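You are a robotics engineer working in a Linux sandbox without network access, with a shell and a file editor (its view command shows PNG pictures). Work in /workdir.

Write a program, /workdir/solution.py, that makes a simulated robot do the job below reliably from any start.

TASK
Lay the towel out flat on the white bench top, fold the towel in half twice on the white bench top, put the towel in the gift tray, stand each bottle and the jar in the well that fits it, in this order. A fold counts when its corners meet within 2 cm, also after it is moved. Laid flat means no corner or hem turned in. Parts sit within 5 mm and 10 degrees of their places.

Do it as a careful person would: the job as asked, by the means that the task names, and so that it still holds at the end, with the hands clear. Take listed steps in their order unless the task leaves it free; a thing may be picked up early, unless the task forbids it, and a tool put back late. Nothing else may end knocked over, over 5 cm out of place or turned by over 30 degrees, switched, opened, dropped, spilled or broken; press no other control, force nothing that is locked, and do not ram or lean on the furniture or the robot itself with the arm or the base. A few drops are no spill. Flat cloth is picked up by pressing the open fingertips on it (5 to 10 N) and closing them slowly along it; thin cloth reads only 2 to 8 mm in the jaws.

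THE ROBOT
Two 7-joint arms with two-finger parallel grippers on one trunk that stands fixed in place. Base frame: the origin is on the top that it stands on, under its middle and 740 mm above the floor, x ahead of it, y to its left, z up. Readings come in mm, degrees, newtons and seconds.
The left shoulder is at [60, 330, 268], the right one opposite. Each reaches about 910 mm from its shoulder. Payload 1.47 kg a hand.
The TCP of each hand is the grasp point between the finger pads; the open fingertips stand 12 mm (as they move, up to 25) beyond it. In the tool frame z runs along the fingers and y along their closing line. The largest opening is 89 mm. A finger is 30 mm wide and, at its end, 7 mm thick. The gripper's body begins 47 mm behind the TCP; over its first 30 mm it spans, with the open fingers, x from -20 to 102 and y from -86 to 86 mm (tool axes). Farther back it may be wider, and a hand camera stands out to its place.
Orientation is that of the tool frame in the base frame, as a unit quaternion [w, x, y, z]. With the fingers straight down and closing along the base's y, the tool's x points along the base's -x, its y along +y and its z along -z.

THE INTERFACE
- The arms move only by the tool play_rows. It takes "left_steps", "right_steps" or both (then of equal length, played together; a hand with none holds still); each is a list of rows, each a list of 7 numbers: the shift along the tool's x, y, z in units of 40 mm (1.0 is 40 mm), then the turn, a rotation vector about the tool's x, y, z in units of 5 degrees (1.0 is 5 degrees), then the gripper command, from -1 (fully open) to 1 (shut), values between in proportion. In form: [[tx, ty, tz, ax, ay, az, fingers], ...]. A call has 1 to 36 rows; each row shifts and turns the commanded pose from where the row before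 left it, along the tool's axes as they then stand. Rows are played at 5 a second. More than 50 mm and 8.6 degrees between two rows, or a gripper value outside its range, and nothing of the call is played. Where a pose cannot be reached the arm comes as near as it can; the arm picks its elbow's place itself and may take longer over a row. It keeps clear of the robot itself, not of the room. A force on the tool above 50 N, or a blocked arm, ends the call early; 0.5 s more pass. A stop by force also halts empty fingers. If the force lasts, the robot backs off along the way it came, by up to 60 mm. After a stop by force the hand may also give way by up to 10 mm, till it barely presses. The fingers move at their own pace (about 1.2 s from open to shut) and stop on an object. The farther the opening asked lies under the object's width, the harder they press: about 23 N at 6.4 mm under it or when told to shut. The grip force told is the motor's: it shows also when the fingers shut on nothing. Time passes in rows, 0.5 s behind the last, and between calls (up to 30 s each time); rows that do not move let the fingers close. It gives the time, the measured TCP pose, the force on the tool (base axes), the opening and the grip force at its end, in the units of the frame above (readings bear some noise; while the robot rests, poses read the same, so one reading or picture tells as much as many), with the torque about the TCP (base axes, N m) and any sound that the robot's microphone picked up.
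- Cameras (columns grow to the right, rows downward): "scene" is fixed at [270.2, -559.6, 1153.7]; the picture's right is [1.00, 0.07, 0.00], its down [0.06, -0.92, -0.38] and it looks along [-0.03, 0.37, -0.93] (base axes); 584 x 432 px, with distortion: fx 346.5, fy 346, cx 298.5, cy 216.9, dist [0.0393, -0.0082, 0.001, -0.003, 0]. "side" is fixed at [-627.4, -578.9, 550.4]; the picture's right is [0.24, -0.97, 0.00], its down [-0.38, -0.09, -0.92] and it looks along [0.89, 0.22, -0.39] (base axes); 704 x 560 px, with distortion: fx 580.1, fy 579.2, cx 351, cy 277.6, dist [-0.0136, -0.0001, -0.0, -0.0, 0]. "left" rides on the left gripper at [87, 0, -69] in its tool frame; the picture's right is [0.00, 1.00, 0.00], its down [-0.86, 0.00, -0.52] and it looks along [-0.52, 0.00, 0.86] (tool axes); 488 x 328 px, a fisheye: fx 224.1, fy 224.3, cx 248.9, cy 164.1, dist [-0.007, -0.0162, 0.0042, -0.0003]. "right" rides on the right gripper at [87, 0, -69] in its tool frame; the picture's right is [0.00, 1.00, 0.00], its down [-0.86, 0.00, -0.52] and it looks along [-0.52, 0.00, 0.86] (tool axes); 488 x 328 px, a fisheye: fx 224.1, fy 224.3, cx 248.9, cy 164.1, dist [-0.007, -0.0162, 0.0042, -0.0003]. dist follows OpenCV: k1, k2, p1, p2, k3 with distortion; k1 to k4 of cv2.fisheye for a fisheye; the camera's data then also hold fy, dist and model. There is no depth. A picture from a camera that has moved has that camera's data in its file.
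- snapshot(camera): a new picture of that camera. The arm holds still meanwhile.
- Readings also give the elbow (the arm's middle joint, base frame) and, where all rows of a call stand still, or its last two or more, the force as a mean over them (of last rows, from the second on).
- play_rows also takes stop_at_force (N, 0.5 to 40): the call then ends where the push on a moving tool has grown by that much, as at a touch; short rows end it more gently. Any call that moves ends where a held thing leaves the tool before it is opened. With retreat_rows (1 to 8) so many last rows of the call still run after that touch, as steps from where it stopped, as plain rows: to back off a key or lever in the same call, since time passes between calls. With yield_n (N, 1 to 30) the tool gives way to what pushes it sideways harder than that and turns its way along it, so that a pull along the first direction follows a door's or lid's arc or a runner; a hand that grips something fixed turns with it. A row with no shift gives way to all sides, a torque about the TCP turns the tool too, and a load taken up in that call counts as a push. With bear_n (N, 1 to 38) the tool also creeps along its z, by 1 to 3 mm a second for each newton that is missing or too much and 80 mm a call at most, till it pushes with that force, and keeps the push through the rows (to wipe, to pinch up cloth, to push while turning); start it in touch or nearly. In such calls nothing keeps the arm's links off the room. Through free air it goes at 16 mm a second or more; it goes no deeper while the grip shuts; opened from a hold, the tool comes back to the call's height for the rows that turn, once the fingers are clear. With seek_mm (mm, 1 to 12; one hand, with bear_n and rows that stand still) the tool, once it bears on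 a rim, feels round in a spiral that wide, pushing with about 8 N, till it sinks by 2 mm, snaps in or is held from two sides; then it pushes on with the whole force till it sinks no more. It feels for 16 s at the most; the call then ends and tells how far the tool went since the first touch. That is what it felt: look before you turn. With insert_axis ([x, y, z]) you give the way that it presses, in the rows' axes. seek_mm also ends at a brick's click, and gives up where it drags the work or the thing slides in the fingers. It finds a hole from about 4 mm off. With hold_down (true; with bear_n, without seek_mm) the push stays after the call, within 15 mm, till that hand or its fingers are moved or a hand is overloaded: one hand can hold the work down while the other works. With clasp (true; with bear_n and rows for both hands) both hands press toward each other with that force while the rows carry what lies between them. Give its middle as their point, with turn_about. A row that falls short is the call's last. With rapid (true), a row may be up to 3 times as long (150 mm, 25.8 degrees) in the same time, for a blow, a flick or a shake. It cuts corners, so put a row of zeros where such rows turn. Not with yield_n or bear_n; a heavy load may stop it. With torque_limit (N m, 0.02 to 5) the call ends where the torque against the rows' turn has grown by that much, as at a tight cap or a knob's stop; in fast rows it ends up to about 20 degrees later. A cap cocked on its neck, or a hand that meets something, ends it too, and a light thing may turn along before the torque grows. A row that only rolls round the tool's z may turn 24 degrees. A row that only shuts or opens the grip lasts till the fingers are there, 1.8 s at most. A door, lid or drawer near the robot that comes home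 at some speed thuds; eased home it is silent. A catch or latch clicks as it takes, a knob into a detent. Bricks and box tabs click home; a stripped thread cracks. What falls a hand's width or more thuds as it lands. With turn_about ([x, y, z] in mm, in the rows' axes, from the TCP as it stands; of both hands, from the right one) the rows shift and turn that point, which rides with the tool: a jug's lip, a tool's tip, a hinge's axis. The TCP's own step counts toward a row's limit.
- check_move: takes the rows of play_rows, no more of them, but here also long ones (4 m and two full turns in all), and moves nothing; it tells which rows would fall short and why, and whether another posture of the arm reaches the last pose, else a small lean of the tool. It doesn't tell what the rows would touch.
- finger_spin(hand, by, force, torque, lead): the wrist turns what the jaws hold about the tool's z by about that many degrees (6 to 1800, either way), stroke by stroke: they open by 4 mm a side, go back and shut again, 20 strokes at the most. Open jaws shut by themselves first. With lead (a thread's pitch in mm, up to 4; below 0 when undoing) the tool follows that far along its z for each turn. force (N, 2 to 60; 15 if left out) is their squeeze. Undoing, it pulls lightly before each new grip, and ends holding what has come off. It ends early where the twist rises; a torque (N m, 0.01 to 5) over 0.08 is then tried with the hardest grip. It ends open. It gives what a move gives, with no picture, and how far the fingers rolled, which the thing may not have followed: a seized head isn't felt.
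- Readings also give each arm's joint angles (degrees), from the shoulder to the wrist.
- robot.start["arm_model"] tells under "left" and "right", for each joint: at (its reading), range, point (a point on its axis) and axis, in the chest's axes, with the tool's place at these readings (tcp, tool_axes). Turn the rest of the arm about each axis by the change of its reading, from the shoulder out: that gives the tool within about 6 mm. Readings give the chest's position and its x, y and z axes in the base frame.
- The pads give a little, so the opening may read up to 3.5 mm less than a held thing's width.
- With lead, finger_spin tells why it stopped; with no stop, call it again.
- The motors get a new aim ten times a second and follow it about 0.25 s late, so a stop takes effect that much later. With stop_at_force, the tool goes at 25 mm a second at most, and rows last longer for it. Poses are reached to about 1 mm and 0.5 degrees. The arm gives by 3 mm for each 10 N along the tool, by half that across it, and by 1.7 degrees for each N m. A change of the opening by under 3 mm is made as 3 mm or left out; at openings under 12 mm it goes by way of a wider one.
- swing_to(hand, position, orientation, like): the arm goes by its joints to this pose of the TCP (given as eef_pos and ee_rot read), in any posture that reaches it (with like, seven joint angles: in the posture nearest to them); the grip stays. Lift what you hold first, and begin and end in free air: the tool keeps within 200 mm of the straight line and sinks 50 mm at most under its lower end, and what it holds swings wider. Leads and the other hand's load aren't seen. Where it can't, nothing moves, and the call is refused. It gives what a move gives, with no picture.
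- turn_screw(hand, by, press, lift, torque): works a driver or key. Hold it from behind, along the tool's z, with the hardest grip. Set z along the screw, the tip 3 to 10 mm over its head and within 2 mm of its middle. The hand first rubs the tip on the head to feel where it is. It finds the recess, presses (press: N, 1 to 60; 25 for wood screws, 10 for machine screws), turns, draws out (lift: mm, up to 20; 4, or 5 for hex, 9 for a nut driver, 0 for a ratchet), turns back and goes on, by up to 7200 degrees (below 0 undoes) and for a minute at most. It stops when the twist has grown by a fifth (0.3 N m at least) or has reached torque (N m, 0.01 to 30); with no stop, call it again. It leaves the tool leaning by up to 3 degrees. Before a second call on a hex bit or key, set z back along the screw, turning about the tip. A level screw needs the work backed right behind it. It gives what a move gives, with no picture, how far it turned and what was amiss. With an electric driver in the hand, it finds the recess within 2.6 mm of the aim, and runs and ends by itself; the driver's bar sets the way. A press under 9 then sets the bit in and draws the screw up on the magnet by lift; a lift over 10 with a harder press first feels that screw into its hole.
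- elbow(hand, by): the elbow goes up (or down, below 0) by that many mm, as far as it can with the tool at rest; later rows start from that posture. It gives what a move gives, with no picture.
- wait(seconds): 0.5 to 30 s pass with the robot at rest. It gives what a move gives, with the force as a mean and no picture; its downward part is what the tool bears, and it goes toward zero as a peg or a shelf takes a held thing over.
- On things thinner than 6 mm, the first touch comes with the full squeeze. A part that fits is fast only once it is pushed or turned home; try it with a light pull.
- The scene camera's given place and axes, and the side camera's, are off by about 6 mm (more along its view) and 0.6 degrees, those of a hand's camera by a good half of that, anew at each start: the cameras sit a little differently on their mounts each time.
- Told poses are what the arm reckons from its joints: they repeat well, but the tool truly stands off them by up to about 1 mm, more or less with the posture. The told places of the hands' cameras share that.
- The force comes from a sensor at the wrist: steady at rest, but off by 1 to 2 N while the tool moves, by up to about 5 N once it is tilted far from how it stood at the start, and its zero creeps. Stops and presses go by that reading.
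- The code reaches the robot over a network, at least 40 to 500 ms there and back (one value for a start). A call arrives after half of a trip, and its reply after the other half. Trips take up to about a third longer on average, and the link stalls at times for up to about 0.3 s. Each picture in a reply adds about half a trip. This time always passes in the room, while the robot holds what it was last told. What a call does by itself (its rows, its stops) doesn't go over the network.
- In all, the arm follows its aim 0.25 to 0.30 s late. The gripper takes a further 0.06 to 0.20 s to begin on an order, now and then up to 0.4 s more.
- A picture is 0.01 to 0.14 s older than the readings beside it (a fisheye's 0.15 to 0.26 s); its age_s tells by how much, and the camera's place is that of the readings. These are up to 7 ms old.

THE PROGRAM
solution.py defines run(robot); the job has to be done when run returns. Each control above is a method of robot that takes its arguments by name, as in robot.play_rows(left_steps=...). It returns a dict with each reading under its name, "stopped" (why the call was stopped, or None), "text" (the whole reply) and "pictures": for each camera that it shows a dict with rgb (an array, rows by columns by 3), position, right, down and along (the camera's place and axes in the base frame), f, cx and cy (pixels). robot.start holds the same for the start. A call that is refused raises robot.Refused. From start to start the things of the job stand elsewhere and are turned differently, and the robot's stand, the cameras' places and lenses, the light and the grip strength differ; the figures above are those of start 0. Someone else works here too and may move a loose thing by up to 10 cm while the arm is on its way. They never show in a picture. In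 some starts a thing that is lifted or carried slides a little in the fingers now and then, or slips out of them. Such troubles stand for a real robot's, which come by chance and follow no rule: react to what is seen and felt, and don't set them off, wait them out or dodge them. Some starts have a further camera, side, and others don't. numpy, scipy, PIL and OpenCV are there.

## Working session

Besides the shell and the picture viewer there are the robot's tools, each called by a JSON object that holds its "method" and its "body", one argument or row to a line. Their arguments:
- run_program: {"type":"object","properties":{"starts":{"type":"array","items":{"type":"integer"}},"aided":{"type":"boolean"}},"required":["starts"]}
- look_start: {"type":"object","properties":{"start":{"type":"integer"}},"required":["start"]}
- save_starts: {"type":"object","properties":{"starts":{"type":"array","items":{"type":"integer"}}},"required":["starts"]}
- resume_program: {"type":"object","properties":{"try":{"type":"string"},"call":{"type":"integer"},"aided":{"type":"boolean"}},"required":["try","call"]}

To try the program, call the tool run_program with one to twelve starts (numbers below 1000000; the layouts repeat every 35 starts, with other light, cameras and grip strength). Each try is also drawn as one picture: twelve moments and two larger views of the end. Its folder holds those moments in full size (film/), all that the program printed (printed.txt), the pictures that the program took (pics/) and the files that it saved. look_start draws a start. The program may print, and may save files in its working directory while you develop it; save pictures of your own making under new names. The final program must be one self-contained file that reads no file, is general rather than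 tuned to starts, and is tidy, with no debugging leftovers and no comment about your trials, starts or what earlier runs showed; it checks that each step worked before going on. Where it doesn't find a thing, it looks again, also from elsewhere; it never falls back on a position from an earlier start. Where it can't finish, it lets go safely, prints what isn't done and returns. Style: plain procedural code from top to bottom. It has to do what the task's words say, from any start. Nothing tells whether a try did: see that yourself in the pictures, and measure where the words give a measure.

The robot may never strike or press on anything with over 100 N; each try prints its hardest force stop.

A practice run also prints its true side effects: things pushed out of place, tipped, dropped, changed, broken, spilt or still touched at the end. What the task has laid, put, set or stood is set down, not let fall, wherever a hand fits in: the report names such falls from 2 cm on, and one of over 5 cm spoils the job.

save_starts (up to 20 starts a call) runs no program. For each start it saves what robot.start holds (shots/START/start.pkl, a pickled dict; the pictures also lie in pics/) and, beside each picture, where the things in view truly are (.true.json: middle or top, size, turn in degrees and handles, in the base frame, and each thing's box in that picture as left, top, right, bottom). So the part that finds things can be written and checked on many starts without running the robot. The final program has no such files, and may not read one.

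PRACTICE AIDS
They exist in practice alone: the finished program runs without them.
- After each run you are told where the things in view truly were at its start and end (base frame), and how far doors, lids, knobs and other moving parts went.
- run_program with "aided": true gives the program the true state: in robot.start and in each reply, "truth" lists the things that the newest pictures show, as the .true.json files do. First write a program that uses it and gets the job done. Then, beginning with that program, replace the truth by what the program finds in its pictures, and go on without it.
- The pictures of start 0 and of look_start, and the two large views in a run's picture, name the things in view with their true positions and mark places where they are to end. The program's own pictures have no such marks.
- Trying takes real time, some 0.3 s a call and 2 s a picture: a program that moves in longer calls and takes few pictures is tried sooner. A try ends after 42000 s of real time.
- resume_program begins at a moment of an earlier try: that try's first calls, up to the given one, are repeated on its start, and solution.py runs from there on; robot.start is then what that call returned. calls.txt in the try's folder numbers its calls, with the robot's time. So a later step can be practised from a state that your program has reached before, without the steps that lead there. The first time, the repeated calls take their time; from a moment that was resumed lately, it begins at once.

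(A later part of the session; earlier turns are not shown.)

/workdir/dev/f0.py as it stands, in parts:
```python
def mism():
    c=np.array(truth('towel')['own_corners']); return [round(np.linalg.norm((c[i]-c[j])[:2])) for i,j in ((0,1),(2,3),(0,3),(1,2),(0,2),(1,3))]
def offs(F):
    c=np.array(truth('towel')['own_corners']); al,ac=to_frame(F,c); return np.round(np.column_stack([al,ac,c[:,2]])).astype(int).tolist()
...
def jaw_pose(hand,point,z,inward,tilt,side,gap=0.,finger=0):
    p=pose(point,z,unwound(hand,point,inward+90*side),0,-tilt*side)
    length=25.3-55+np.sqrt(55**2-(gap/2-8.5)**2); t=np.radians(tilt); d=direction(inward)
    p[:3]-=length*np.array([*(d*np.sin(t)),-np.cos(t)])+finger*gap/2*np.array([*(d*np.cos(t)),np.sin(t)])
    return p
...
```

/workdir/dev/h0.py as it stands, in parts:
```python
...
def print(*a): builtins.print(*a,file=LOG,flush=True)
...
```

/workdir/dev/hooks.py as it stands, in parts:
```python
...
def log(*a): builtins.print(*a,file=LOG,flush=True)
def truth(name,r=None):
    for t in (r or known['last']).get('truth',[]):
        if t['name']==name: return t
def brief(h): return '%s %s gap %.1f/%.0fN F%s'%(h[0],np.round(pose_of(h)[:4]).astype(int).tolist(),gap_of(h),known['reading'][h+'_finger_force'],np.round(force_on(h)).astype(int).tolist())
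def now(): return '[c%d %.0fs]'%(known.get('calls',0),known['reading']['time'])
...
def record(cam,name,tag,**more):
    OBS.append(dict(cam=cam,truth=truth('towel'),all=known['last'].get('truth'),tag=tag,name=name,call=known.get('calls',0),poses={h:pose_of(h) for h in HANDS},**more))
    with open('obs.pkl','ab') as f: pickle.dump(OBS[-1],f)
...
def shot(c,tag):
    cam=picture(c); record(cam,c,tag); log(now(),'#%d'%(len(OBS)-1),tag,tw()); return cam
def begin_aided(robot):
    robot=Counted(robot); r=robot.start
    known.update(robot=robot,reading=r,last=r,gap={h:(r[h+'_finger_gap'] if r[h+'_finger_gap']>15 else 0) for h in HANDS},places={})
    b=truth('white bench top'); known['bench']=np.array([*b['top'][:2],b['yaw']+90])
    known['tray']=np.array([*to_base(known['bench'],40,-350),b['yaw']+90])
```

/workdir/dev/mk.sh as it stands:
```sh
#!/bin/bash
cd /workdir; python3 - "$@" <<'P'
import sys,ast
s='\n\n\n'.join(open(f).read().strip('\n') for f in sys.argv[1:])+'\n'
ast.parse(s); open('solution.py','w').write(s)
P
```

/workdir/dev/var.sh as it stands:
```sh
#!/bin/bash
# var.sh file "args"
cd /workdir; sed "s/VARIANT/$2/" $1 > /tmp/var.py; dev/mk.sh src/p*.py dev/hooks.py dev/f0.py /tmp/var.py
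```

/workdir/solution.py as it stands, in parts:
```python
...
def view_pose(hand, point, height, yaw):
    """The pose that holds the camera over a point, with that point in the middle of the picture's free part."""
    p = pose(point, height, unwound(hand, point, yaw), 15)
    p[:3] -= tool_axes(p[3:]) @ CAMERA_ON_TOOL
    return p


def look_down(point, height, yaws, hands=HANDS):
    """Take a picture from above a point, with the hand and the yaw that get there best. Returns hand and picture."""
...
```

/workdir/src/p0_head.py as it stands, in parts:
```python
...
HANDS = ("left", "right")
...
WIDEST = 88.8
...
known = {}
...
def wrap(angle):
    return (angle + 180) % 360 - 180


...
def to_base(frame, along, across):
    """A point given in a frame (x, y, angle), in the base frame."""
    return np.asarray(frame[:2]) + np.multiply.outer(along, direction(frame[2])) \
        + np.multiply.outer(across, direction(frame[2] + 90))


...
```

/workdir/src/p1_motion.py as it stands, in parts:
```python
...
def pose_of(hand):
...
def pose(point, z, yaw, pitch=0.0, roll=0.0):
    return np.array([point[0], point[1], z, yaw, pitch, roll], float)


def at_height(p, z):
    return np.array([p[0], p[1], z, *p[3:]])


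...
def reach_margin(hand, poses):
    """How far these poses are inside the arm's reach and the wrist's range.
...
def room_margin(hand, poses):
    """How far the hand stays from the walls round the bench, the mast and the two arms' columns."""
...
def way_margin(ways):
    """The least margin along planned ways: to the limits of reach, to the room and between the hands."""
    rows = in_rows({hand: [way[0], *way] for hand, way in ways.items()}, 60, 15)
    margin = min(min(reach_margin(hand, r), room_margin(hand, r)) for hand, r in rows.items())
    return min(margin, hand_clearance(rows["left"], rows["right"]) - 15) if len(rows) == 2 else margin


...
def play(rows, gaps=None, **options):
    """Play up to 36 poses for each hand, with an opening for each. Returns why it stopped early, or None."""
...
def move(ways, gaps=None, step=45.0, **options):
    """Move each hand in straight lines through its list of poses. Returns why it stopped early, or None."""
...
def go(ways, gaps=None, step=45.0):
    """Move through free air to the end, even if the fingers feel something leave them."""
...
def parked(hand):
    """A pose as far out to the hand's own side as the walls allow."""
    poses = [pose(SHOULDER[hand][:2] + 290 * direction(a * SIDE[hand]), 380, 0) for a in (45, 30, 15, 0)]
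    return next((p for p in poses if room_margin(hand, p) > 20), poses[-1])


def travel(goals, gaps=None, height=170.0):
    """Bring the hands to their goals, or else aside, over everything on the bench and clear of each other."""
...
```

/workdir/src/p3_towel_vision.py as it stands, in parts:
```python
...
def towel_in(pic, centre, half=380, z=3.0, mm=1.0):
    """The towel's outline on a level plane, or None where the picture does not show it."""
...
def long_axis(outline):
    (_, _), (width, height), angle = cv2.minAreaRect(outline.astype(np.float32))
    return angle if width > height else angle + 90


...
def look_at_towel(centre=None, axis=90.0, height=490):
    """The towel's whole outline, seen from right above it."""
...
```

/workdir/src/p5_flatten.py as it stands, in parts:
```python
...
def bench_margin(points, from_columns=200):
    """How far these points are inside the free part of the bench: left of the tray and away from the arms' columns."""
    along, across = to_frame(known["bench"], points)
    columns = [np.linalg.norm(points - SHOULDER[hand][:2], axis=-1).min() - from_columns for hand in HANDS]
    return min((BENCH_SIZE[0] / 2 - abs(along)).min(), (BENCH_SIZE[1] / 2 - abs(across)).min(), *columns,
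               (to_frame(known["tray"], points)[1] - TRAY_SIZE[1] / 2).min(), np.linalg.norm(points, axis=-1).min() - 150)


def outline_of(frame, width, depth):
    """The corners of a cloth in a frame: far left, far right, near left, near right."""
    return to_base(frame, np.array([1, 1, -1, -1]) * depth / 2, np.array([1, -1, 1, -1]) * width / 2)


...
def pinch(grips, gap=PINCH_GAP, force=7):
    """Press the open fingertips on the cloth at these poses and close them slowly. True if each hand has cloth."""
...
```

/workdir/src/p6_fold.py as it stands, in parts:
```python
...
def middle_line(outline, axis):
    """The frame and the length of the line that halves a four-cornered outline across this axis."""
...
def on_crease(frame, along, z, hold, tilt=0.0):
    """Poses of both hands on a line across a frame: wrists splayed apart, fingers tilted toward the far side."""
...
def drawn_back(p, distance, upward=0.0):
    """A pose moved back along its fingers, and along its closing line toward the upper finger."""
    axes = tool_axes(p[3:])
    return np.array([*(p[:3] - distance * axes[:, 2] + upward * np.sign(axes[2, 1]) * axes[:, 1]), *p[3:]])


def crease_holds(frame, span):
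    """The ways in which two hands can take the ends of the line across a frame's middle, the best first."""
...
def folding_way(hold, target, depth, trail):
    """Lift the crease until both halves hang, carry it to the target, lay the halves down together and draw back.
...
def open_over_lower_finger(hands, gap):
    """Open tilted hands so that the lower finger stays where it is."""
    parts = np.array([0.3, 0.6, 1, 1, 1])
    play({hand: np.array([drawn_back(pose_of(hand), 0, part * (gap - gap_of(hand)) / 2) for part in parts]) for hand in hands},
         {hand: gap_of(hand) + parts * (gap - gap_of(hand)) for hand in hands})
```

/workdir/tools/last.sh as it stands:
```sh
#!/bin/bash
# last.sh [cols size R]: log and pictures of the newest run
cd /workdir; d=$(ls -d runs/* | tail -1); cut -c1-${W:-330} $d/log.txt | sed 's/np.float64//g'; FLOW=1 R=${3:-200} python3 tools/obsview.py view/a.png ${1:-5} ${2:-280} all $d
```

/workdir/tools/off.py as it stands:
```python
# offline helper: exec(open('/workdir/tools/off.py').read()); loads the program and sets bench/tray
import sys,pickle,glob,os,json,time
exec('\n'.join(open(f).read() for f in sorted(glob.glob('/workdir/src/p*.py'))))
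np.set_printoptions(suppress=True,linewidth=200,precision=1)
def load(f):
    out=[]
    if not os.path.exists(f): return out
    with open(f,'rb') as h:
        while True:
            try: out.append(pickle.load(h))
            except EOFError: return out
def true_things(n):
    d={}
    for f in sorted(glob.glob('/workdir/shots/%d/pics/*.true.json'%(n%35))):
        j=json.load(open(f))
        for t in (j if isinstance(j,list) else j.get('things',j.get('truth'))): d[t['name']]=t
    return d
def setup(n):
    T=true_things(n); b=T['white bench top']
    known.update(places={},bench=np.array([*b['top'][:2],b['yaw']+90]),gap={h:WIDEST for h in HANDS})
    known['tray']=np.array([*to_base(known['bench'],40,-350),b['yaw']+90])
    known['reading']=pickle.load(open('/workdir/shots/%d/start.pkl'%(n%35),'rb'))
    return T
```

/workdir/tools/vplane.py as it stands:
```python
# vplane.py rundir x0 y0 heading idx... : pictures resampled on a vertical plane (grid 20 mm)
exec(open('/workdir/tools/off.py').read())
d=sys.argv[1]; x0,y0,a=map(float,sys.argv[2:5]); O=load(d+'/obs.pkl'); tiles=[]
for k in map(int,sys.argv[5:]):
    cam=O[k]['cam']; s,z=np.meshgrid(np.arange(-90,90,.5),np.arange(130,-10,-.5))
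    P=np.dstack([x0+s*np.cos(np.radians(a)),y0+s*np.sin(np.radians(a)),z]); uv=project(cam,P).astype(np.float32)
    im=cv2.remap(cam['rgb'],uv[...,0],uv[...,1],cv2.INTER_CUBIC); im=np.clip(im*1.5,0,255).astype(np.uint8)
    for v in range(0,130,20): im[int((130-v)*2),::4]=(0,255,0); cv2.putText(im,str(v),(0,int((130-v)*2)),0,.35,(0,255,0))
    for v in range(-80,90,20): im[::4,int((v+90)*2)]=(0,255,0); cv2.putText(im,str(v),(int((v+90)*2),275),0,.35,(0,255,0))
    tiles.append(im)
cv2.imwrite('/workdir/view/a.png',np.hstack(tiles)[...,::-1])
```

View /workdir/view/a.png

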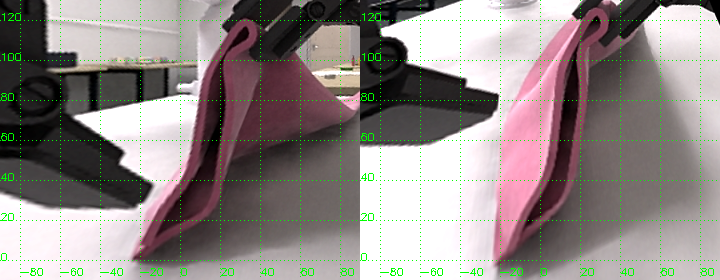

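```bash
cd /workdir && for r in 021 026 027 028 029 030 031 033; do echo "== $r"; grep -v '^\[c[0-9]* [0-9]*s\] #' runs/${r}_start27/log.txt | sed 's/np.float64//g' | cut -c1-170 | tail -9; done
```

```text
== 021
[c5 183s]  pinch True r [397, -5, 52, -2] gap 10.1/23N F[0, 0, 0]
r [389, -224, 35, -2] gap 9.1/22N F[0, -1, 0]
[21, 41, 40, 12, 24, 50] (array([ 388. , -112.4,   85.4]), (233.65339908441229), (146.30626697791777))
== 026
[9, 4, 431, 432, 435, 428] ((365.88958740234375, 58.27543640136719), (438.5589599609375, 155.3472442626953), 89.30016326904297)
[358.1  58.5  89. ] 138.02250605477684 {'frame': array([358.1,  58.5,  89. ]), 'span': (98.02250605477684), 'splay': 12, 'yaws': {'left': (-270.0), 'right': (-90.0)}, 'ma
[c26 202s]  pinch True l [305, 59, 54, -181] gap 8.7/23N F[0, 0, 0] r [410, 58, 52, -1] gap 8.4/22N F[0, 0, 0]
([[302, 252, 7], [294, 247, 11], [301, -131, 9], [307, -133, 3]], 0.44, 49.0)
[[179, 51, 17], [199, 76, 43], [161, 52, 26], [170, 45, 16]]
[[166, 56, 8], [145, 78, 12], [116, 51, 5], [162, 48, 3]]
[[118, 50, 11], [99, 74, 12], [73, 57, 5], [114, 43, 4]] l [241, 35, 36, -196] gap 8.4/22N F[3, 0, 1] r [343, 6, 36, -16] gap 8.0/22N F[-3, 1, 2]
[c35 217s] [[118, 50, 11], [100, 75, 12], [73, 57, 5], [114, 43, 4]] [30, 43, 8, 32, 45, 34]
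[30, 43, 8, 32, 45, 34] ((319.697998046875, 123.65436553955078), (238.36415100097656, 150.81942749023438), 74.97164154052734)
== 027
[c14 178s] [[90, -157, 8], [116, 117, 11], [110, 118, 5], [86, -156, 3]] [275, 275, 4, 7, 276, 275]
[275, 275, 4, 7, 276, 275] ((419.3089294433594, 22.344635009765625), (224.92861938476562, 285.29632568359375), 68.6209945678711)
[ 419.4   24.9 -202.4] 218.39737869971447 {'frame': array([419.4,  24.9, -22.4]), 'span': (178.39737869971447), 'splay': 0, 'yaws': {'left': (90.0), 'right': (-90.0000000
[c23 210s]  pinch True l [454, 107, 53, 68] gap 6.8/10N F[0, 0, 0] r [385, -58, 54, -112] gap 9.1/23N F[1, 1, 0]
([[569, 80, 8], [350, 165, 10], [344, 160, 6], [567, 77, 3]], 0.44, 48.0)
[[-132, 106, 18], [-171, 103, 27], [-147, 94, 7], [-140, 98, 7]]
[[-57, 105, 3], [-75, 104, 19], [-90, 97, 10], [-86, 99, 3]] l [471, 88, 34, 68] gap 6.8/9N F[-1, 0, 1] r [404, -75, 35, -112] gap 9.1/23N F[0, 0, 3]
[c30 222s] [[-62, 105, 4], [-80, 103, 20], [-93, 96, 11], [-90, 98, 3]] [19, 4, 29, 15, 33, 11]
[19, 4, 29, 15, 33, 11] ((367.7889099121094, 32.6107177734375), (235.76409912109375, 158.66798400878906), 69.11177825927734)
== 028
[c6 195s]  pinch True l [458, 114, 54, 67] gap 9.1/20N F[0, 0, 0] r [388, -56, 54, -112] gap 9.7/18N F[0, 0, 0]
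pinched [[118, 105, 8], [-99, 108, 10], [-104, 100, 6], [117, 102, 3]]
hang [[21, 103, 29], [-11, 105, 36], [-1, 98, 22], [9, 100, 21]] l [457, 115, 172, 68] gap 9.1/19N F[0, 0, 0] r [386, -57, 171, -113] gap 9.7/17N F[0, 0, 0]
tilted [[-143, 101, 15], [-176, 104, 25], [-166, 95, 10], [-157, 99, 9]]
   (156, 130) [[-127, 102, 3], [-153, 107, 9], [-157, 97, 5], [-146, 100, 3]]
   (86, 110) [[-94, 103, 3], [-115, 108, 16], [-124, 98, 10], [-114, 100, 5]]
   (25, 48) [[-77, 101, 3], [-89, 105, 20], [-100, 96, 15], [-95, 97, 9]]
   (0, 36) [[-58, 101, 3], [-64, 105, 21], [-79, 97, 16], [-77, 98, 9]]
[c17 210s] [[-60, 101, 3], [-67, 105, 22], [-81, 96, 16], [-79, 97, 9]] [9, 2, 19, 16, 21, 14]
== 029
[c5 193s]  pinch True l [457, 115, 49, 68] gap 8.7/16N F[-1, -2, 0] r [386, -58, 47, -112] gap 9.7/22N F[1, 1, 0]
pinched [[116, 107, 8], [-103, 104, 10], [-109, 97, 6], [115, 103, 3]]
hang [[20, 102, 29], [-12, 103, 35], [-6, 95, 20], [5, 99, 21]] l [456, 115, 171, 68] gap 8.7/15N F[-1, -2, 0] r [386, -58, 172, -112] gap 9.7/22N F[1, 1, 0]
tilted [[-143, 101, 16], [-177, 102, 26], [-168, 94, 10], [-157, 99, 11]]
   (156, 130) [[-127, 102, 3], [-155, 104, 10], [-156, 97, 4], [-145, 100, 3]]
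   (86, 110) [[-95, 104, 3], [-117, 104, 17], [-123, 96, 11], [-113, 100, 6]]
   (25, 48) [[-77, 102, 3], [-92, 103, 21], [-102, 95, 16], [-95, 98, 10]]
   (0, 36) [[-60, 102, 3], [-68, 102, 22], [-82, 95, 17], [-76, 97, 11]]
[c16 208s] [[-62, 101, 3], [-71, 101, 22], [-84, 94, 17], [-79, 96, 11]] [9, 6, 17, 15, 23, 9]
== 030
[c5 194s]  pinch True l [456, 115, 48, 68] gap 16.0/24N F[-1, -1, 0] r [385, -58, 48, -113] gap 11.2/24N F[0, 1, 0]
pinched [[100, 103, 8], [-108, 102, 10], [-112, 95, 6], [99, 101, 3]]
hang [[31, 100, 46], [-6, 103, 44], [1, 92, 23], [22, 98, 41]] l [457, 114, 172, 68] gap 16.0/25N F[0, -1, 0] r [386, -57, 172, -112] gap 11.2/24N F[1, 0, 0]
tilted [[-142, 102, 32], [-179, 100, 38], [-174, 89, 13], [-160, 99, 29]]
   (156, 130) [[-99, 102, 4], [-145, 100, 11], [-163, 90, 3], [-119, 99, 3]]
   (86, 110) [[-81, 102, 3], [-103, 102, 11], [-119, 92, 4], [-93, 100, 6]]
   (25, 48) [[-64, 102, 3], [-82, 102, 21], [-101, 92, 9], [-75, 100, 10]]
   (0, 36) [[-45, 103, 3], [-58, 104, 22], [-78, 93, 11], [-56, 101, 10]]
[c16 210s] [[-3, 122, 3], [-18, 125, 19], [-37, 119, 7], [-14, 122, 8]] [16, 24, 11, 20, 34, 6]
== 031
t20 None hang [13, -17, -11, 0] [14, 26, 11, 9] laid [23, 13, -1, 0] [3, 22, 16, 9] 24
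t20 again None hang [13, -15, -10, 0] [15, 26, 9, 9] laid [22, 14, -1, 0] [3, 22, 15, 7] 23
t0 None hang [2, -33, -12, 0] [15, 20, 3, 3] laid [26, 13, -1, 0] [3, 21, 9, 4] 27
t60 None hang [4, -36, -25, 0] [24, 52, 19, 15] laid [22, 22, 0, 0] [3, 19, 10, 3] 28
rapid None hang [-35, -86, -5, 0] [19, 21, 6, 3] laid [18, 18, -4, 0] [4, 11, 9, 4] 85
rapid2 None hang [11, -37, -3, 0] [18, 20, 7, 3] laid [27, 26, -4, 0] [3, 9, 8, 3] 96
t-25 None hang [-36, -80, -4, 0] [20, 18, 8, 3] laid [23, 16, -3, 0] [3, 9, 8, 3] 97
steep None hang [39, 20, -4, 0] [16, 20, 8, 3] laid [57, 28, -3, 0] [3, 3, 8, 3] 121
== 033
hang [[26, 105, 32], [-17, 106, 32], [-3, 99, 20], [7, 101, 21]] l [456, 111, 171, 68] gap 9.1/22N F[-1, -2, 0] r [386, -58, 171, -113] gap 10.1/17N F[1, 2, 0]
43.39999999999992
tilted [[-105, 106, 21], [-132, 106, 48], [-126, 94, 24], [-119, 103, 21]]
   (110, 118) [[-77, 107, 3], [-100, 106, 15], [-102, 95, 3], [-91, 103, 5]] [-0.6 -1.1 -0.4]
   (60, 92) [[-80, 108, 3], [-93, 109, 15], [-107, 97, 8], [-94, 104, 5]] [-0.2 -1.1 -0.3]
   (15, 58) [[-63, 109, 3], [-74, 109, 20], [-90, 97, 17], [-77, 104, 11]] [-0.6 -1.5 -0.4]
   (0, 48) [[-55, 108, 3], [-62, 108, 21], [-79, 97, 18], [-69, 103, 12]] [-0.5 -1.  -0.4]
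open [[-55, 108, 3], [-63, 108, 21], [-79, 97, 18], [-69, 103, 12]]
[c16 207s] [[-55, 108, 3], [-62, 108, 21], [-79, 97, 18], [-69, 103, 12]] [7, 12, 15, 20, 26, 9]
```

```bash
cd /workdir
cat > /tmp/t3.py <<'E'
exec(open('/workdir/tools/off.py').read())
def placed(F,ps):
    ps=np.atleast_2d(np.array(ps,float)); out=ps.copy(); out[:,:2]=to_base(F,ps[:,0],ps[:,1]); out[:,3]+=F[2]; return out
def m(h,ps): return min(reach_margin(h,ps),room_margin(h,ps))
for n in (16,0,7,15,4,13,2,21,9,34):
    setup(n); tr=known['tray']; print(n,np.int32(tr))
    for a in (-90,-60,-30,0,30):
        T=np.array([*to_base(tr,a,280),tr[2]]); E=np.array([*to_base(T,0,-216),tr[2]])
        m0=[bench_margin(outline_of(np.array([*to_base(T,0,30),T[2]]),377,w),110) for w in (136,216)]
        hold={'frame':T,'span':392,'splay':0,'yaws':{'left':90.,'right':-90.}}
        m4=[way_margin({h:w[1:] for h,w in folding_way(hold,T,272,t).items()}) for t in (-1,1)]
        m2=m('right',placed(E,[[0,-30,70,0,0,45],[0,0,50,0,0,45]]))
        m3=[m('right',placed(E,[[0,432-d,45,0,0,-35],[0,432-d+30,85,0,0,-35]])) for d in (0,80,160)]
        print('   ',a,np.int32(m0),'fold1',np.int32(m4),'take',int(m2),'release',np.int32(m3))
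E
python3 /tmp/t3.py
```

```text
16 [ 360 -600    0]
    -90 [18 18] fold1 [ 43 -65] take 194 release [140 138 115]
    -60 [18 18] fold1 [ 52 -67] take 217 release [170 168 142]
    -30 [19 18] fold1 [ 40 -52] take 214 release [200 198 169]
    0 [19 19] fold1 [ 18 -21] take 198 release [211 224 196]
    30 [19 19] fold1 [-5  3] take 181 release [193 210 196]
0 [ 360 -400    0]
    -90 [18  4] fold1 [ -29 -323] take 96 release [ 42  77 129]
    -60 [18 18] fold1 [   0 -321] take 124 release [ 62 102 150]
    -30 [19 18] fold1 [  30 -310] take 152 release [ 51 123 173]
    0 [19 19] fold1 [  59 -309] take 181 release [ 39 109 178]
    30 [19 19] fold1 [  44 -245] take 210 release [ 25  95 161]
7 [ 360 -300    0]
    -90 [18 18] fold1 [  20 -271] take 59 release [-22  37  66]
    -60 [18 18] fold1 [  47 -281] take 109 release [-31  43  92]
    -30 [19 18] fold1 [  70 -255] take 139 release [-41  32 105]
    0 [19 19] fold1 [  74 -204] take 169 release [-52  20  92]
    30 [19 19] fold1 [  44 -140] take 199 release [-63   7  77]
15 [ 360 -250    0]
    -90 [18 18] fold1 [  19 -296] take 20 release [-70   6  45]
    -60 [18 18] fold1 [  41 -310] take 101 release [-78  -3  71]
    -30 [19 18] fold1 [  64 -281] take 131 release [-88 -13  60]
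    0 [19 19] fold1 [  74 -226] take 161 release [-98 -24  47]
    30 [19 19] fold1 [  44 -159] take 191 release [-109  -36   34]
4 [ 360 -200    0]
    -90 [18 -3] fold1 [ -13 -317] take 5 release [-118  -41   34]
    -60 [18 18] fold1 [  13 -347] take 94 release [-126  -50   25]
    -30 [19 18] fold1 [  40 -359] take 130 release [-135  -59   14]
    0 [19 19] fold1 [  68 -302] take 160 release [-145  -70    2]
    30 [19 19] fold1 [  44 -226] take 182 release [-155  -82   -9]
13 [ 360 -150    0]
    -90 [18 -6] fold1 [ -30 -323] take 22 release [-167  -89  -13]
    -60 [18 18] fold1 [   0 -321] take 103 release [-174  -97  -21]
    -30 [19 18] fold1 [  29 -305] take 132 release [-182 -107  -31]
    0 [19 19] fold1 [  59 -309] take 147 release [-192 -117  -42]
    30 [19 19] fold1 [  44 -246] take 151 release [-202 -128  -54]
2 [ 310 -550    0]
    -90 [ 10 -26] fold1 [  11 -214] take 123 release [89 88 92]
    -60 [18  1] fold1 [  36 -211] take 147 release [108 118 117]
    -30 [19 18] fold1 [  51 -215] take 172 release [129 148 143]
    0 [19 19] fold1 [  64 -212] take 196 release [151 178 170]
    30 [19 19] fold1 [  44 -182] take 210 release [175 208 198]
21 [ 260 -500    0]
    -90 [-47 -87] fold1 [ -57 -301] take 53 release [20 44 38]
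    -60 [-23 -57] fold1 [ -30 -347] take 77 release [38 74 68]
    -30 [  2 -31] fold1 [ -17 -356] take 102 release [ 58 104  98]
    0 [19 -5] fold1 [   0 -322] take 127 release [ 81 134 128]
    30 [19 19] fold1 [  21 -358] take 153 release [105 157 158]
9 [ 607 -382   45]
    -90 [19 19] fold1 [-109 -174] take 80 release [-54   1  73]
    -60 [19 19] fold1 [ -98 -167] take 68 release [-27  18  85]
    -30 [18 18] fold1 [ -87 -161] take 55 release [  1  40 100]
    0 [19 19] fold1 [ -76 -154] take 40 release [ 30  63 118]
    30 [19 19] fold1 [ -64 -146] take 25 release [ 60  88 128]
34 [ 537 -311   45]
    -90 [-48 -41] fold1 [-128 -197] take 170 release [-55 -60 -14]
    -60 [-43 -47] fold1 [-115 -191] take 156 release [-25 -30   5]
    -30 [-30 -45] fold1 [-102 -184] take 141 release [ 3 -1 28]
    0 [-12 -35] fold1 [ -87 -177] take 124 release [-6 28 53]
    30 [  9 -19] fold1 [ -72 -169] take 106 release [-25  44  80]
```

```bash
cd /workdir && cat > dev/e21.py <<'E'
def run(robot):
    begin_aided(robot)
    t=look_at_towel(np.array([446.,0]),90,490); T=np.array([335.,-329,0]); Z=np.array([0,0,0.])
    F,w=middle_line(t['outline'],long_axis(t['outline'])+90)
    hold=crease_holds(F,w-40)[0]; way=folding_way(hold,T,272,-1)
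    for p in way['right'][1:]: p[2]+=24
    way['left'][1][2]+=10; way['right'][1][2]+=10
    pinch(on_crease(hold['frame'],0,34,hold),50)
    go({h:[way[h][0]+[0,0,30,0,0,0]] for h in HANDS},step=25)
    go({h:[way[h][1]+[0,0,20,0,0,0]]+way[h][1:2]*4 for h in HANDS},step=30); log(now(),offs(T))
    go({h:way[h][2:5] for h in HANDS},step=48); log(offs(T),*[brief(h) for h in HANDS])
    open_over_lower_finger(HANDS,24)
    go({h:way[h][5:] for h in HANDS},step=25); log(now(),offs(T),mism())
    hand,pic=look_down(T[:2]+[0,-60],430,(0,),['right']); record(pic,'hand','top',centre=T[:2]); log(now(),offs(Z))
    K=lambda dy,z,g: jaw_pose('right',np.array([335.,-541+dy]),z,90,45,-1,g,-1)
    travel({'right':K(-70,110,50)},{'right':50}); go({'right':[K(-60,30,50)]}); shot('right','h')
    go({'right':[K(-15,20,50)]},step=15); log(now(),brief('right')); shot('right','h')
E
dev/mk.sh src/p*.py dev/hooks.py dev/f0.py dev/e21.py
```

```text
(no output)
```

{"method": "resume_program", "body": {
  "try": "012_start27",
  "call": 45,
  "aided": true
}}

```text
start 27: the program ran to its end; ended at 186 s after 19 calls; force stops 0; side effects: none; picture: runs/039_start27/film.png
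truly, at the start (base frame, mm): towel middle [295.0, -22.0, 19.0], its own corners [[291.0, -91.0, 3.0], [386.0, -9.0, 3.0], [184.0, 122.0, 3.0], [232.0, -136.0, 14.0]], 36% lying open; white bench top top [320.0, -250.0, 0.0], turned -90.0 degrees; tray top [328.0, -600.0, 5.0], turned -90.0 degrees; round conditioner bottle middle [305.0, -801.0, 44.0], turned -13.0 degrees; small shampoo bottle middle [417.0, -817.0, 51.0], turned -90.0 degrees; small mask jar middle [84.0, -781.0, 23.0], turned -1.0 degrees
truly, at the end (base frame, mm): towel middle [324.0, -331.0, 10.0], its own corners [[265.0, -115.0, 6.0], [260.0, -116.0, 13.0], [266.0, -536.0, 16.0], [269.0, -534.0, 8.0]], 50% lying open; white bench top top [320.0, -250.0, 0.0], turned -90.0 degrees; tray top [328.0, -600.0, 5.0], turned -90.0 degrees; round conditioner bottle middle [305.0, -801.0, 44.0], turned -13.0 degrees; small shampoo bottle middle [417.0, -817.0, 51.0], turned -90.0 degrees; small mask jar middle [84.0, -781.0, 23.0], turned -1.0 degrees; gift tray middle [360.0, -600.0, 13.0], turned -90.0 degrees
```

```bash
cd /workdir && d=$(ls -d runs/* | tail -1) && python3 tools/vplane.py $d 335 -541 0 2 3 && cp view/a.png view/b.png && tools/last.sh 4 360 280 | grep -v '^\[c[0-9]* [0-9]*s\] #' && python3 -c "
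from PIL import Image
a,b=Image.open('view/a.png'),Image.open('view/b.png'); W=Image.new('RGB',(a.width,a.height+b.height)); W.paste(a,(0,0)); W.paste(b,(0,a.height)); W.save('view/a.png')"
```

```text
[c7 160s]  pinch True l [452, 189, 50, 89] gap 4.4/25N F[0, 0, 0] r [448, -196, 49, -91] gap 4.4/24N F[0, 0, 0]
[c9 167s] [[-131, 209, 28], [-146, 208, 27], [-149, -224, 61], [-119, -217, 57]]
[[-69, 214, 6], [-75, 213, 13], [-69, -208, 15], [-66, -206, 8]] l [396, -136, 36, 90] gap 4.4/25N F[0, 0, 0] r [397, -522, 59, -90] gap 4.4/25N F[1, 0, 0]
[c12 175s] [[-70, 214, 6], [-75, 213, 13], [-69, -207, 16], [-66, -205, 8]] [5, 4, 419, 420, 421, 418]
[c14 179s] [[265, -115, 6], [260, -116, 13], [266, -536, 16], [269, -534, 8]]
[c18 185s] r [335, -554, 54, 0] gap 50.0/0N F[-1, -1, 0]
```

View /workdir/view/a.png

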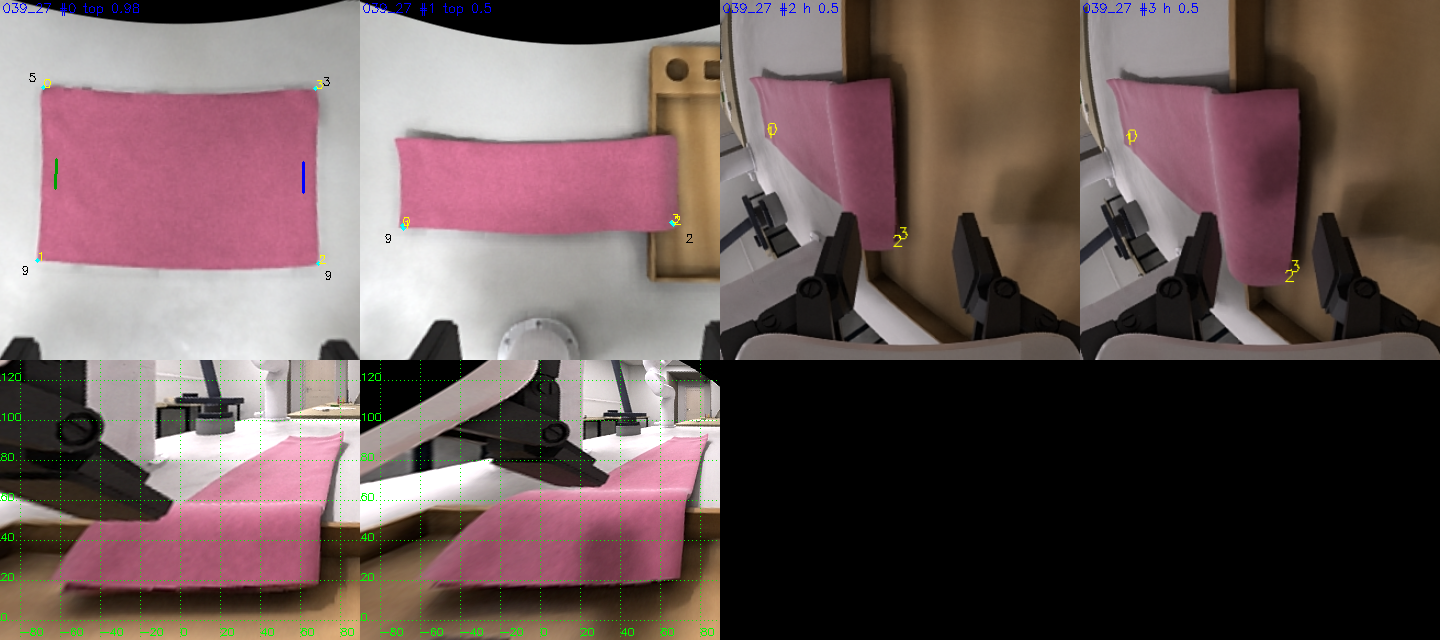

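```bash
cd /workdir && cat > dev/e22.py <<'E'
def run(robot):
    begin_aided(robot); known['gap']={'left':24,'right':50}; Z=np.zeros(3); h='left'
    p=pose((335,-160),30,90); go({h:[at_height(pose_of(h),200),at_height(p,130)],'right':[pose_of('right')+[0,-35,5,0,0,0]]},{h:WIDEST}); move({h:[at_height(p,45)]}); move({h:[at_height(p,15)]},step=10,stop_at_force=3)
    play({h:np.tile(pose_of(h),(3,1))},bear_n=4); p=pose_of(h)
    for k in range(1,9):
        play({h:np.array([p+[0,3.5*k,0,0,0,0]]*2)},bear_n=4); log(now(),k*3.5,offs(Z)[2:]); shot('right','h')
E
dev/mk.sh src/p*.py dev/hooks.py dev/f0.py dev/e22.py
```

```text
(no output)
```

{"method": "resume_program", "body": {
  "try": "039_start27",
  "call": 64,
  "aided": true
}}

```text
start 27: the program ran to its end; ended at 207 s after 20 calls; force stops 0; side effects: gt towel is still touched; picture: runs/040_start27/film.png
truly, at the start (base frame, mm): towel middle [295.0, -22.0, 19.0], its own corners [[291.0, -91.0, 3.0], [386.0, -9.0, 3.0], [184.0, 122.0, 3.0], [232.0, -136.0, 14.0]], 36% lying open; white bench top top [320.0, -250.0, 0.0], turned -90.0 degrees; tray top [328.0, -600.0, 5.0], turned -90.0 degrees; round conditioner bottle middle [305.0, -801.0, 44.0], turned -13.0 degrees; small shampoo bottle middle [417.0, -817.0, 51.0], turned -90.0 degrees; small mask jar middle [84.0, -781.0, 23.0], turned -1.0 degrees
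truly, at the end (base frame, mm): towel middle [324.0, -305.0, 8.0], its own corners [[266.0, -87.0, 6.0], [261.0, -89.0, 13.0], [265.0, -508.0, 41.0], [268.0, -512.0, 34.0]], 50% lying open; white bench top top [320.0, -250.0, 0.0], turned -90.0 degrees; tray top [328.0, -600.0, 5.0], turned -90.0 degrees; round conditioner bottle middle [305.0, -801.0, 44.0], turned -13.0 degrees; small shampoo bottle middle [417.0, -817.0, 51.0], turned -90.0 degrees; small mask jar middle [84.0, -781.0, 23.0], turned -1.0 degrees; gift tray middle [360.0, -600.0, 13.0], turned -90.0 degrees
```

```bash
cd /workdir && tools/last.sh 4 330 280 | grep -v '^\[c[0-9]* [0-9]*s\] #'
```

```text
[c5 196s] 3.5 [[266, -536, 16], [269, -534, 8]]
[c7 198s] 7.0 [[264, -532, 16], [267, -529, 8]]
[c9 199s] 10.5 [[264, -527, 17], [267, -524, 8]]
[c11 201s] 14.0 [[264, -527, 18], [267, -522, 8]]
[c13 202s] 17.5 [[263, -523, 32], [266, -524, 20]]
[c15 204s] 21.0 [[263, -520, 32], [266, -521, 22]]
[c17 205s] 24.5 [[264, -512, 41], [267, -516, 33]]
[c19 207s] 28.0 [[265, -508, 41], [268, -512, 35]]
```

View /workdir/view/a.png

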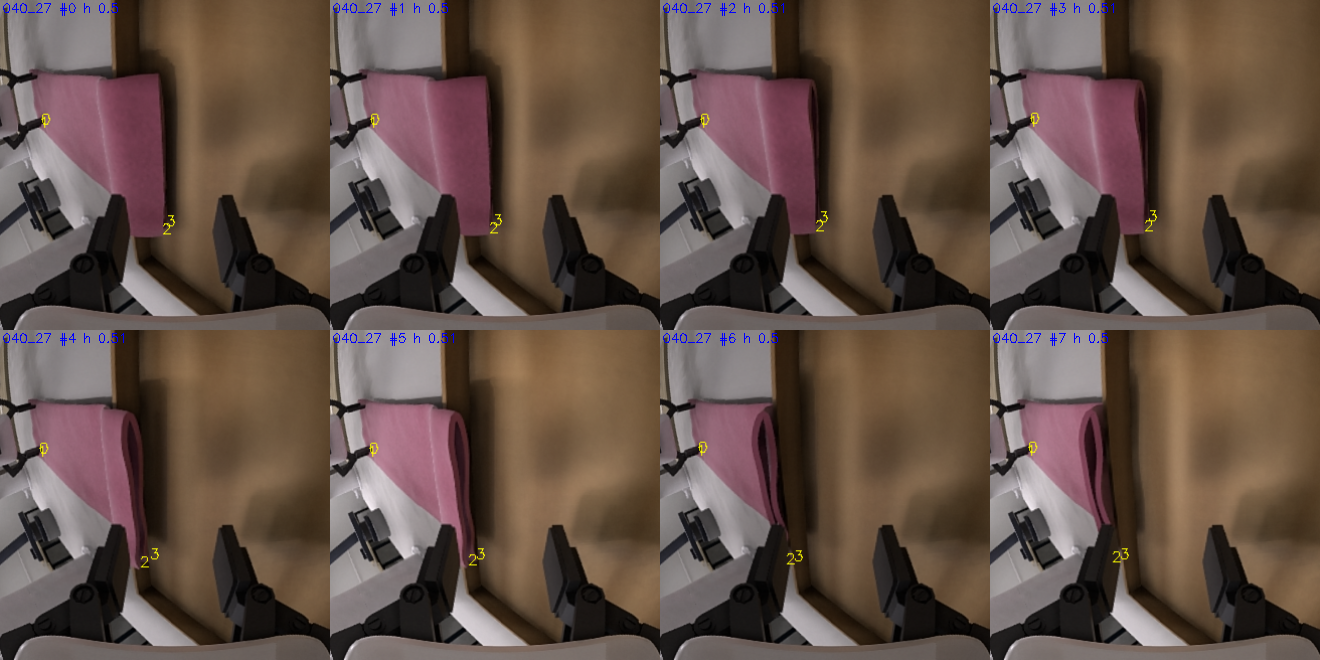

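```bash
cd /workdir && cat > dev/e23.py <<'E'
def variant(tilt,g,endtilt,lead):
    Z=np.zeros(3); known['gap']={'left':WIDEST,'right':50}; h='right'
    go({'left':[at_height(pose_of('left'),150),view_pose('left',np.array([330.,-60]),400,0)]})
    x,y=333.,-503.5
    K=lambda dy,z,g,tilt=tilt,f=-1: jaw_pose(h,np.array([x,y+dy]),z,90,tilt,-1,g,f)
    go({h:[K(-50,25,g),K(-35,13,g)]},{h:g},step=15); go({h:[K(-8,13,g),K(-3,20,g)]},step=8); shot(h,'h')
    go({h:[K(-3,31,g),K(1,34,g)]},step=8); log(brief(h),offs(Z)); shot(h,'h')
    gs=np.r_[np.linspace(g,0,7)[1:],0,0]; lag=np.r_[g,gs[:-1]]
    play({h:np.array([K(1,34,max(q,8)) for q in lag])},{h:gs}); log(now(),brief(h),offs(Z)); shot(h,'h')
    go({h:[K(15,70,8,25,0),K(50,125,8,5,0)]},step=25); log(now(),'up',offs(Z)); shot(h,'h')
    c=np.array(truth('towel')['own_corners']); x=c[:2,0].mean()+67; y=c[:2,1].mean()
    M=lambda back,z,t: K(-10-back,z,8,-t,0)
    go({h:[M(250,205,0),M(190,205,0),M(100,125,10)]},step=25); log(now(),'over',offs(Z)); shot(h,'h')
    c=np.array(truth('towel')['own_corners']); y=c[:2,1].mean()
    go({h:[M(45,70,endtilt),M(15,38,endtilt),M(lead,24,endtilt)]},step=15); log(now(),'down',offs(Z),brief(h)); shot(h,'h')
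    open_over_lower_finger([h],24); log(offs(Z))
    go({h:[drawn_back(pose_of(h),20,-8),drawn_back(pose_of(h),70,-8)]},step=12); log(now(),offs(Z),mism()); shot(h,'h')
    hand,pic=look_down(np.array([x,y-110]),330,(0,),['right']); record(pic,'hand','top',centre=np.array([x,y-110]))
def run(robot):
    begin_aided(robot)
    variant(VARIANT)
E
dev/var.sh dev/e23.py "52,40,40,0"
```

```text
(no output)
```

{"method": "resume_program", "body": {
  "try": "040_start27",
  "call": 79,
  "aided": true
}}

```text
start 27: the program crashed; ended at 218 s after 10 calls; force stops 0; side effects: gt towel is still touched; picture: runs/041_start27/film.png
truly, at the start (base frame, mm): towel middle [295.0, -22.0, 19.0], its own corners [[291.0, -91.0, 3.0], [386.0, -9.0, 3.0], [184.0, 122.0, 3.0], [232.0, -136.0, 14.0]], 36% lying open; white bench top top [320.0, -250.0, 0.0], turned -90.0 degrees; tray top [328.0, -600.0, 5.0], turned -90.0 degrees; round conditioner bottle middle [305.0, -801.0, 44.0], turned -13.0 degrees; small shampoo bottle middle [417.0, -817.0, 51.0], turned -90.0 degrees; small mask jar middle [84.0, -781.0, 23.0], turned -1.0 degrees
truly, at the end (base frame, mm): towel middle [324.0, -301.0, 31.0], its own corners [[265.0, -94.0, 6.0], [260.0, -96.0, 12.0], [265.0, -462.0, 135.0], [272.0, -477.0, 127.0]], 44% lying open; white bench top top [320.0, -250.0, 0.0], turned -90.0 degrees; tray top [328.0, -600.0, 5.0], turned -90.0 degrees; round conditioner bottle middle [305.0, -801.0, 44.0], turned -13.0 degrees; small shampoo bottle middle [417.0, -817.0, 51.0], turned -90.0 degrees; small mask jar middle [84.0, -781.0, 23.0], turned -1.0 degrees; gift tray middle [360.0, -600.0, 13.0], turned -90.0 degrees
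Traceback (most recent call last):
  File "solution.py", line 992, in run
    variant(52,40,40,0)
    ~~~~~~~^^^^^^^^^^^^
  File "solution.py", line 984, in variant
    go({h:[M(250,205,0),M(190,205,0),M(100,125,10)]},step=25); log(now(),'over',offs(Z)); shot(h,'h')
    ~~^^^^^^^^^^^^^^^^^^^^^^^^^^^^^^^^^^^^^^^^^^^^^^^^^^^^^^^
  File "solution.py", line 223, in go
    stopped = move(ways, gaps, step)
  File "solution.py", line 214, in move
    stopped = play({hand: r[:36] for hand, r in rows.items()}, gaps, **options)
  File "solution.py", line 197, in play
    raise Trouble("the hands would meet")
<run_path>.Trouble: the hands would meet
```

```bash
cd /workdir && tools/last.sh 4 330 160 | grep -v '^\[c[0-9]* [0-9]*s\] #'
```

```text
r [332, -509, 65, 0] gap 40.1/0N F[-1, -1, 0] [[265, -94, 6], [260, -96, 12], [264, -513, 43], [267, -518, 37]]
[c7 215s] r [333, -520, 53, 0] gap 4.8/25N F[-1, -1, 0] [[265, -94, 6], [260, -96, 12], [266, -516, 41], [268, -518, 33]]
[c9 218s] up [[265, -94, 6], [260, -96, 12], [266, -465, 133], [272, -477, 127]]
```

View /workdir/view/a.png

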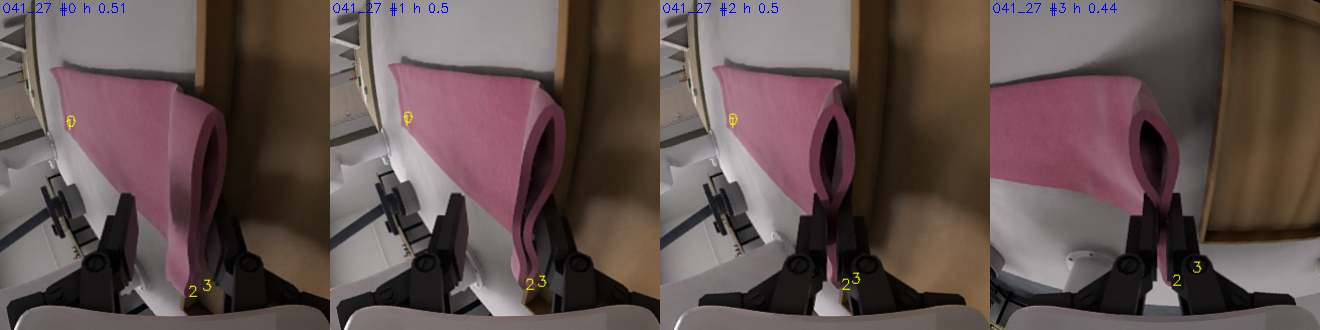

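```bash
cd /workdir && cat > dev/e24.py <<'E'
def variant(endtilt,lead):
    Z=np.zeros(3); known['gap']={'left':WIDEST,'right':0}; h='right'
    go({'left':[parked('left')]})
    x,y=333.,-503.5
    K=lambda dy,z,g,tilt,f=-1: jaw_pose(h,np.array([x,y+dy]),z,90,tilt,-1,g,f)
    go({h:[K(15,70,8,25,0),K(50,125,8,5,0)]},step=25); log(now(),'up',offs(Z))
    c=np.array(truth('towel')['own_corners']); x=c[:2,0].mean()+67; y=c[:2,1].mean()
    M=lambda back,z,t: K(-14-back,z,8,-t,0)
    go({h:[M(250,205,0),M(190,205,0),M(100,125,10)]},step=25); log(now(),'over',offs(Z)); shot(h,'h')
    c=np.array(truth('towel')['own_corners']); y=c[:2,1].mean()
    go({h:[M(45,70,endtilt),M(15,38,endtilt),M(lead,24,endtilt)]},step=15); log(now(),'down',offs(Z),brief(h)); shot(h,'h')
    open_over_lower_finger([h],20); log(offs(Z)); shot(h,'h')
    go({h:[drawn_back(pose_of(h),20,-8),drawn_back(pose_of(h),70,-8)]},step=12); log(now(),offs(Z),mism()); shot(h,'h')
    hand,pic=look_down(np.array([x,y-110]),330,(0,),['right']); record(pic,'hand','top',centre=np.array([x,y-110]))
def run(robot):
    begin_aided(robot)
    variant(VARIANT)
E
dev/var.sh dev/e24.py "40,0"
```

```text
(no output)
```

{"method": "resume_program", "body": {
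  "try": "041_start27",
  "call": 86,
  "aided": true
}}

```text
start 27: the program ran to its end; ended at 239 s after 12 calls; force stops 0; side effects: none; picture: runs/042_start27/film.png
truly, at the start (base frame, mm): towel middle [295.0, -22.0, 19.0], its own corners [[291.0, -91.0, 3.0], [386.0, -9.0, 3.0], [184.0, 122.0, 3.0], [232.0, -136.0, 14.0]], 36% lying open; white bench top top [320.0, -250.0, 0.0], turned -90.0 degrees; tray top [328.0, -600.0, 5.0], turned -90.0 degrees; round conditioner bottle middle [305.0, -801.0, 44.0], turned -13.0 degrees; small shampoo bottle middle [417.0, -817.0, 51.0], turned -90.0 degrees; small mask jar middle [84.0, -781.0, 23.0], turned -1.0 degrees
truly, at the end (base frame, mm): towel middle [324.0, -197.0, 12.0], its own corners [[265.0, -92.0, 5.0], [260.0, -94.0, 11.0], [261.0, -96.0, 19.0], [263.0, -101.0, 27.0]], 26% lying open; white bench top top [320.0, -250.0, 0.0], turned -90.0 degrees; tray top [328.0, -600.0, 5.0], turned -90.0 degrees; round conditioner bottle middle [305.0, -801.0, 44.0], turned -13.0 degrees; small shampoo bottle middle [417.0, -817.0, 51.0], turned -90.0 degrees; small mask jar middle [84.0, -781.0, 23.0], turned -1.0 degrees
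```

```bash
cd /workdir && tools/last.sh 5 300 160 | grep -v '^\[c[0-9]* [0-9]*s\] #'
```

```text
[c2 221s] up [[265, -94, 6], [260, -96, 12], [266, -465, 133], [273, -477, 127]]
[c3 226s] over [[265, -94, 6], [260, -96, 12], [266, -186, 126], [266, -225, 137]]
[c5 229s] down [[265, -92, 6], [260, -94, 12], [260, -98, 26], [264, -103, 33]] r [329, -93, 44, 0] gap 4.8/24N F[1, 0, 0]
[[265, -92, 6], [260, -94, 12], [261, -98, 25], [263, -103, 32]]
[c9 234s] [[265, -92, 5], [260, -94, 11], [261, -96, 19], [263, -101, 27]] [5, 5, 9, 2, 6, 8]
```

View /workdir/view/a.png

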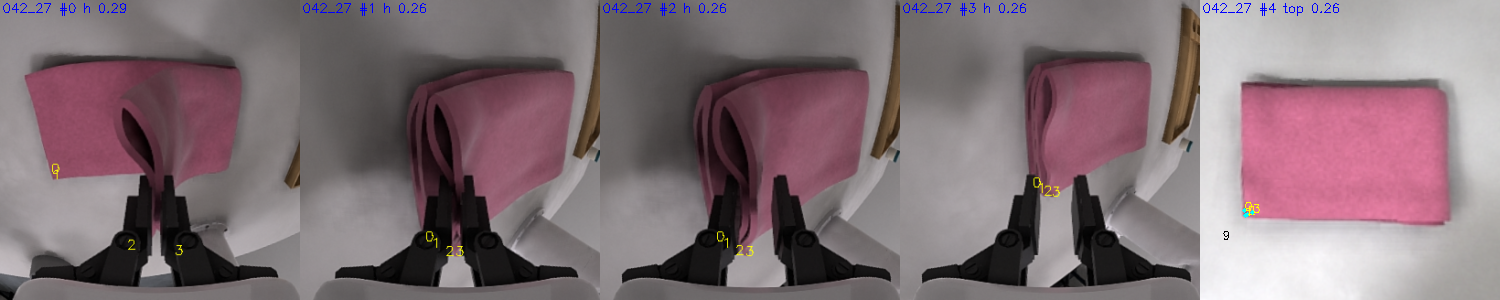

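```bash
cd /workdir
cat >> dev/f0.py <<'E'
def spread():
    c=np.array(truth('towel')['own_corners'])[:,:2]; return round(np.linalg.norm(c[:,None]-c,axis=-1).max())
def rect(t):
    (x,y),(w,h),a=cv2.minAreaRect(t['outline'].astype(np.float32)); return np.array([x,y,max(w,h),min(w,h),wrap(2*(a if w>h else a+90))/2])
def top(c,z=330):
    hand,pic=look_down(np.array(c,float),z,(0,),['right']); record(pic,'hand','top',centre=np.array(c,float)); t=towel_in(pic,np.array(c,float),z=18.); log(now(),'top',rect(t),offs(np.zeros(3)),spread()); return t
E
cat > dev/e25.py <<'E'
def run(robot):
    begin_aided(robot); h='right'; Z=np.zeros(3)
    p=pose((328,-201),30,0)
    travel({h:at_height(p,130)},{h:WIDEST},130); move({h:[at_height(p,50)]}); move({h:[at_height(p,20)]},step=10,stop_at_force=3)
    play({h:np.tile(pose_of(h),(4,1))},bear_n=5); p=pose_of(h); log(brief(h),offs(Z))
    move({h:[p+[0,-100,0,-97,0,0]]},bear_n=5); log(brief(h),offs(Z))
    go({h:[at_height(pose_of(h),130)]}); top((328,-300))
E
dev/mk.sh src/p*.py dev/hooks.py dev/f0.py dev/e25.py
```

```text
(no output)
```

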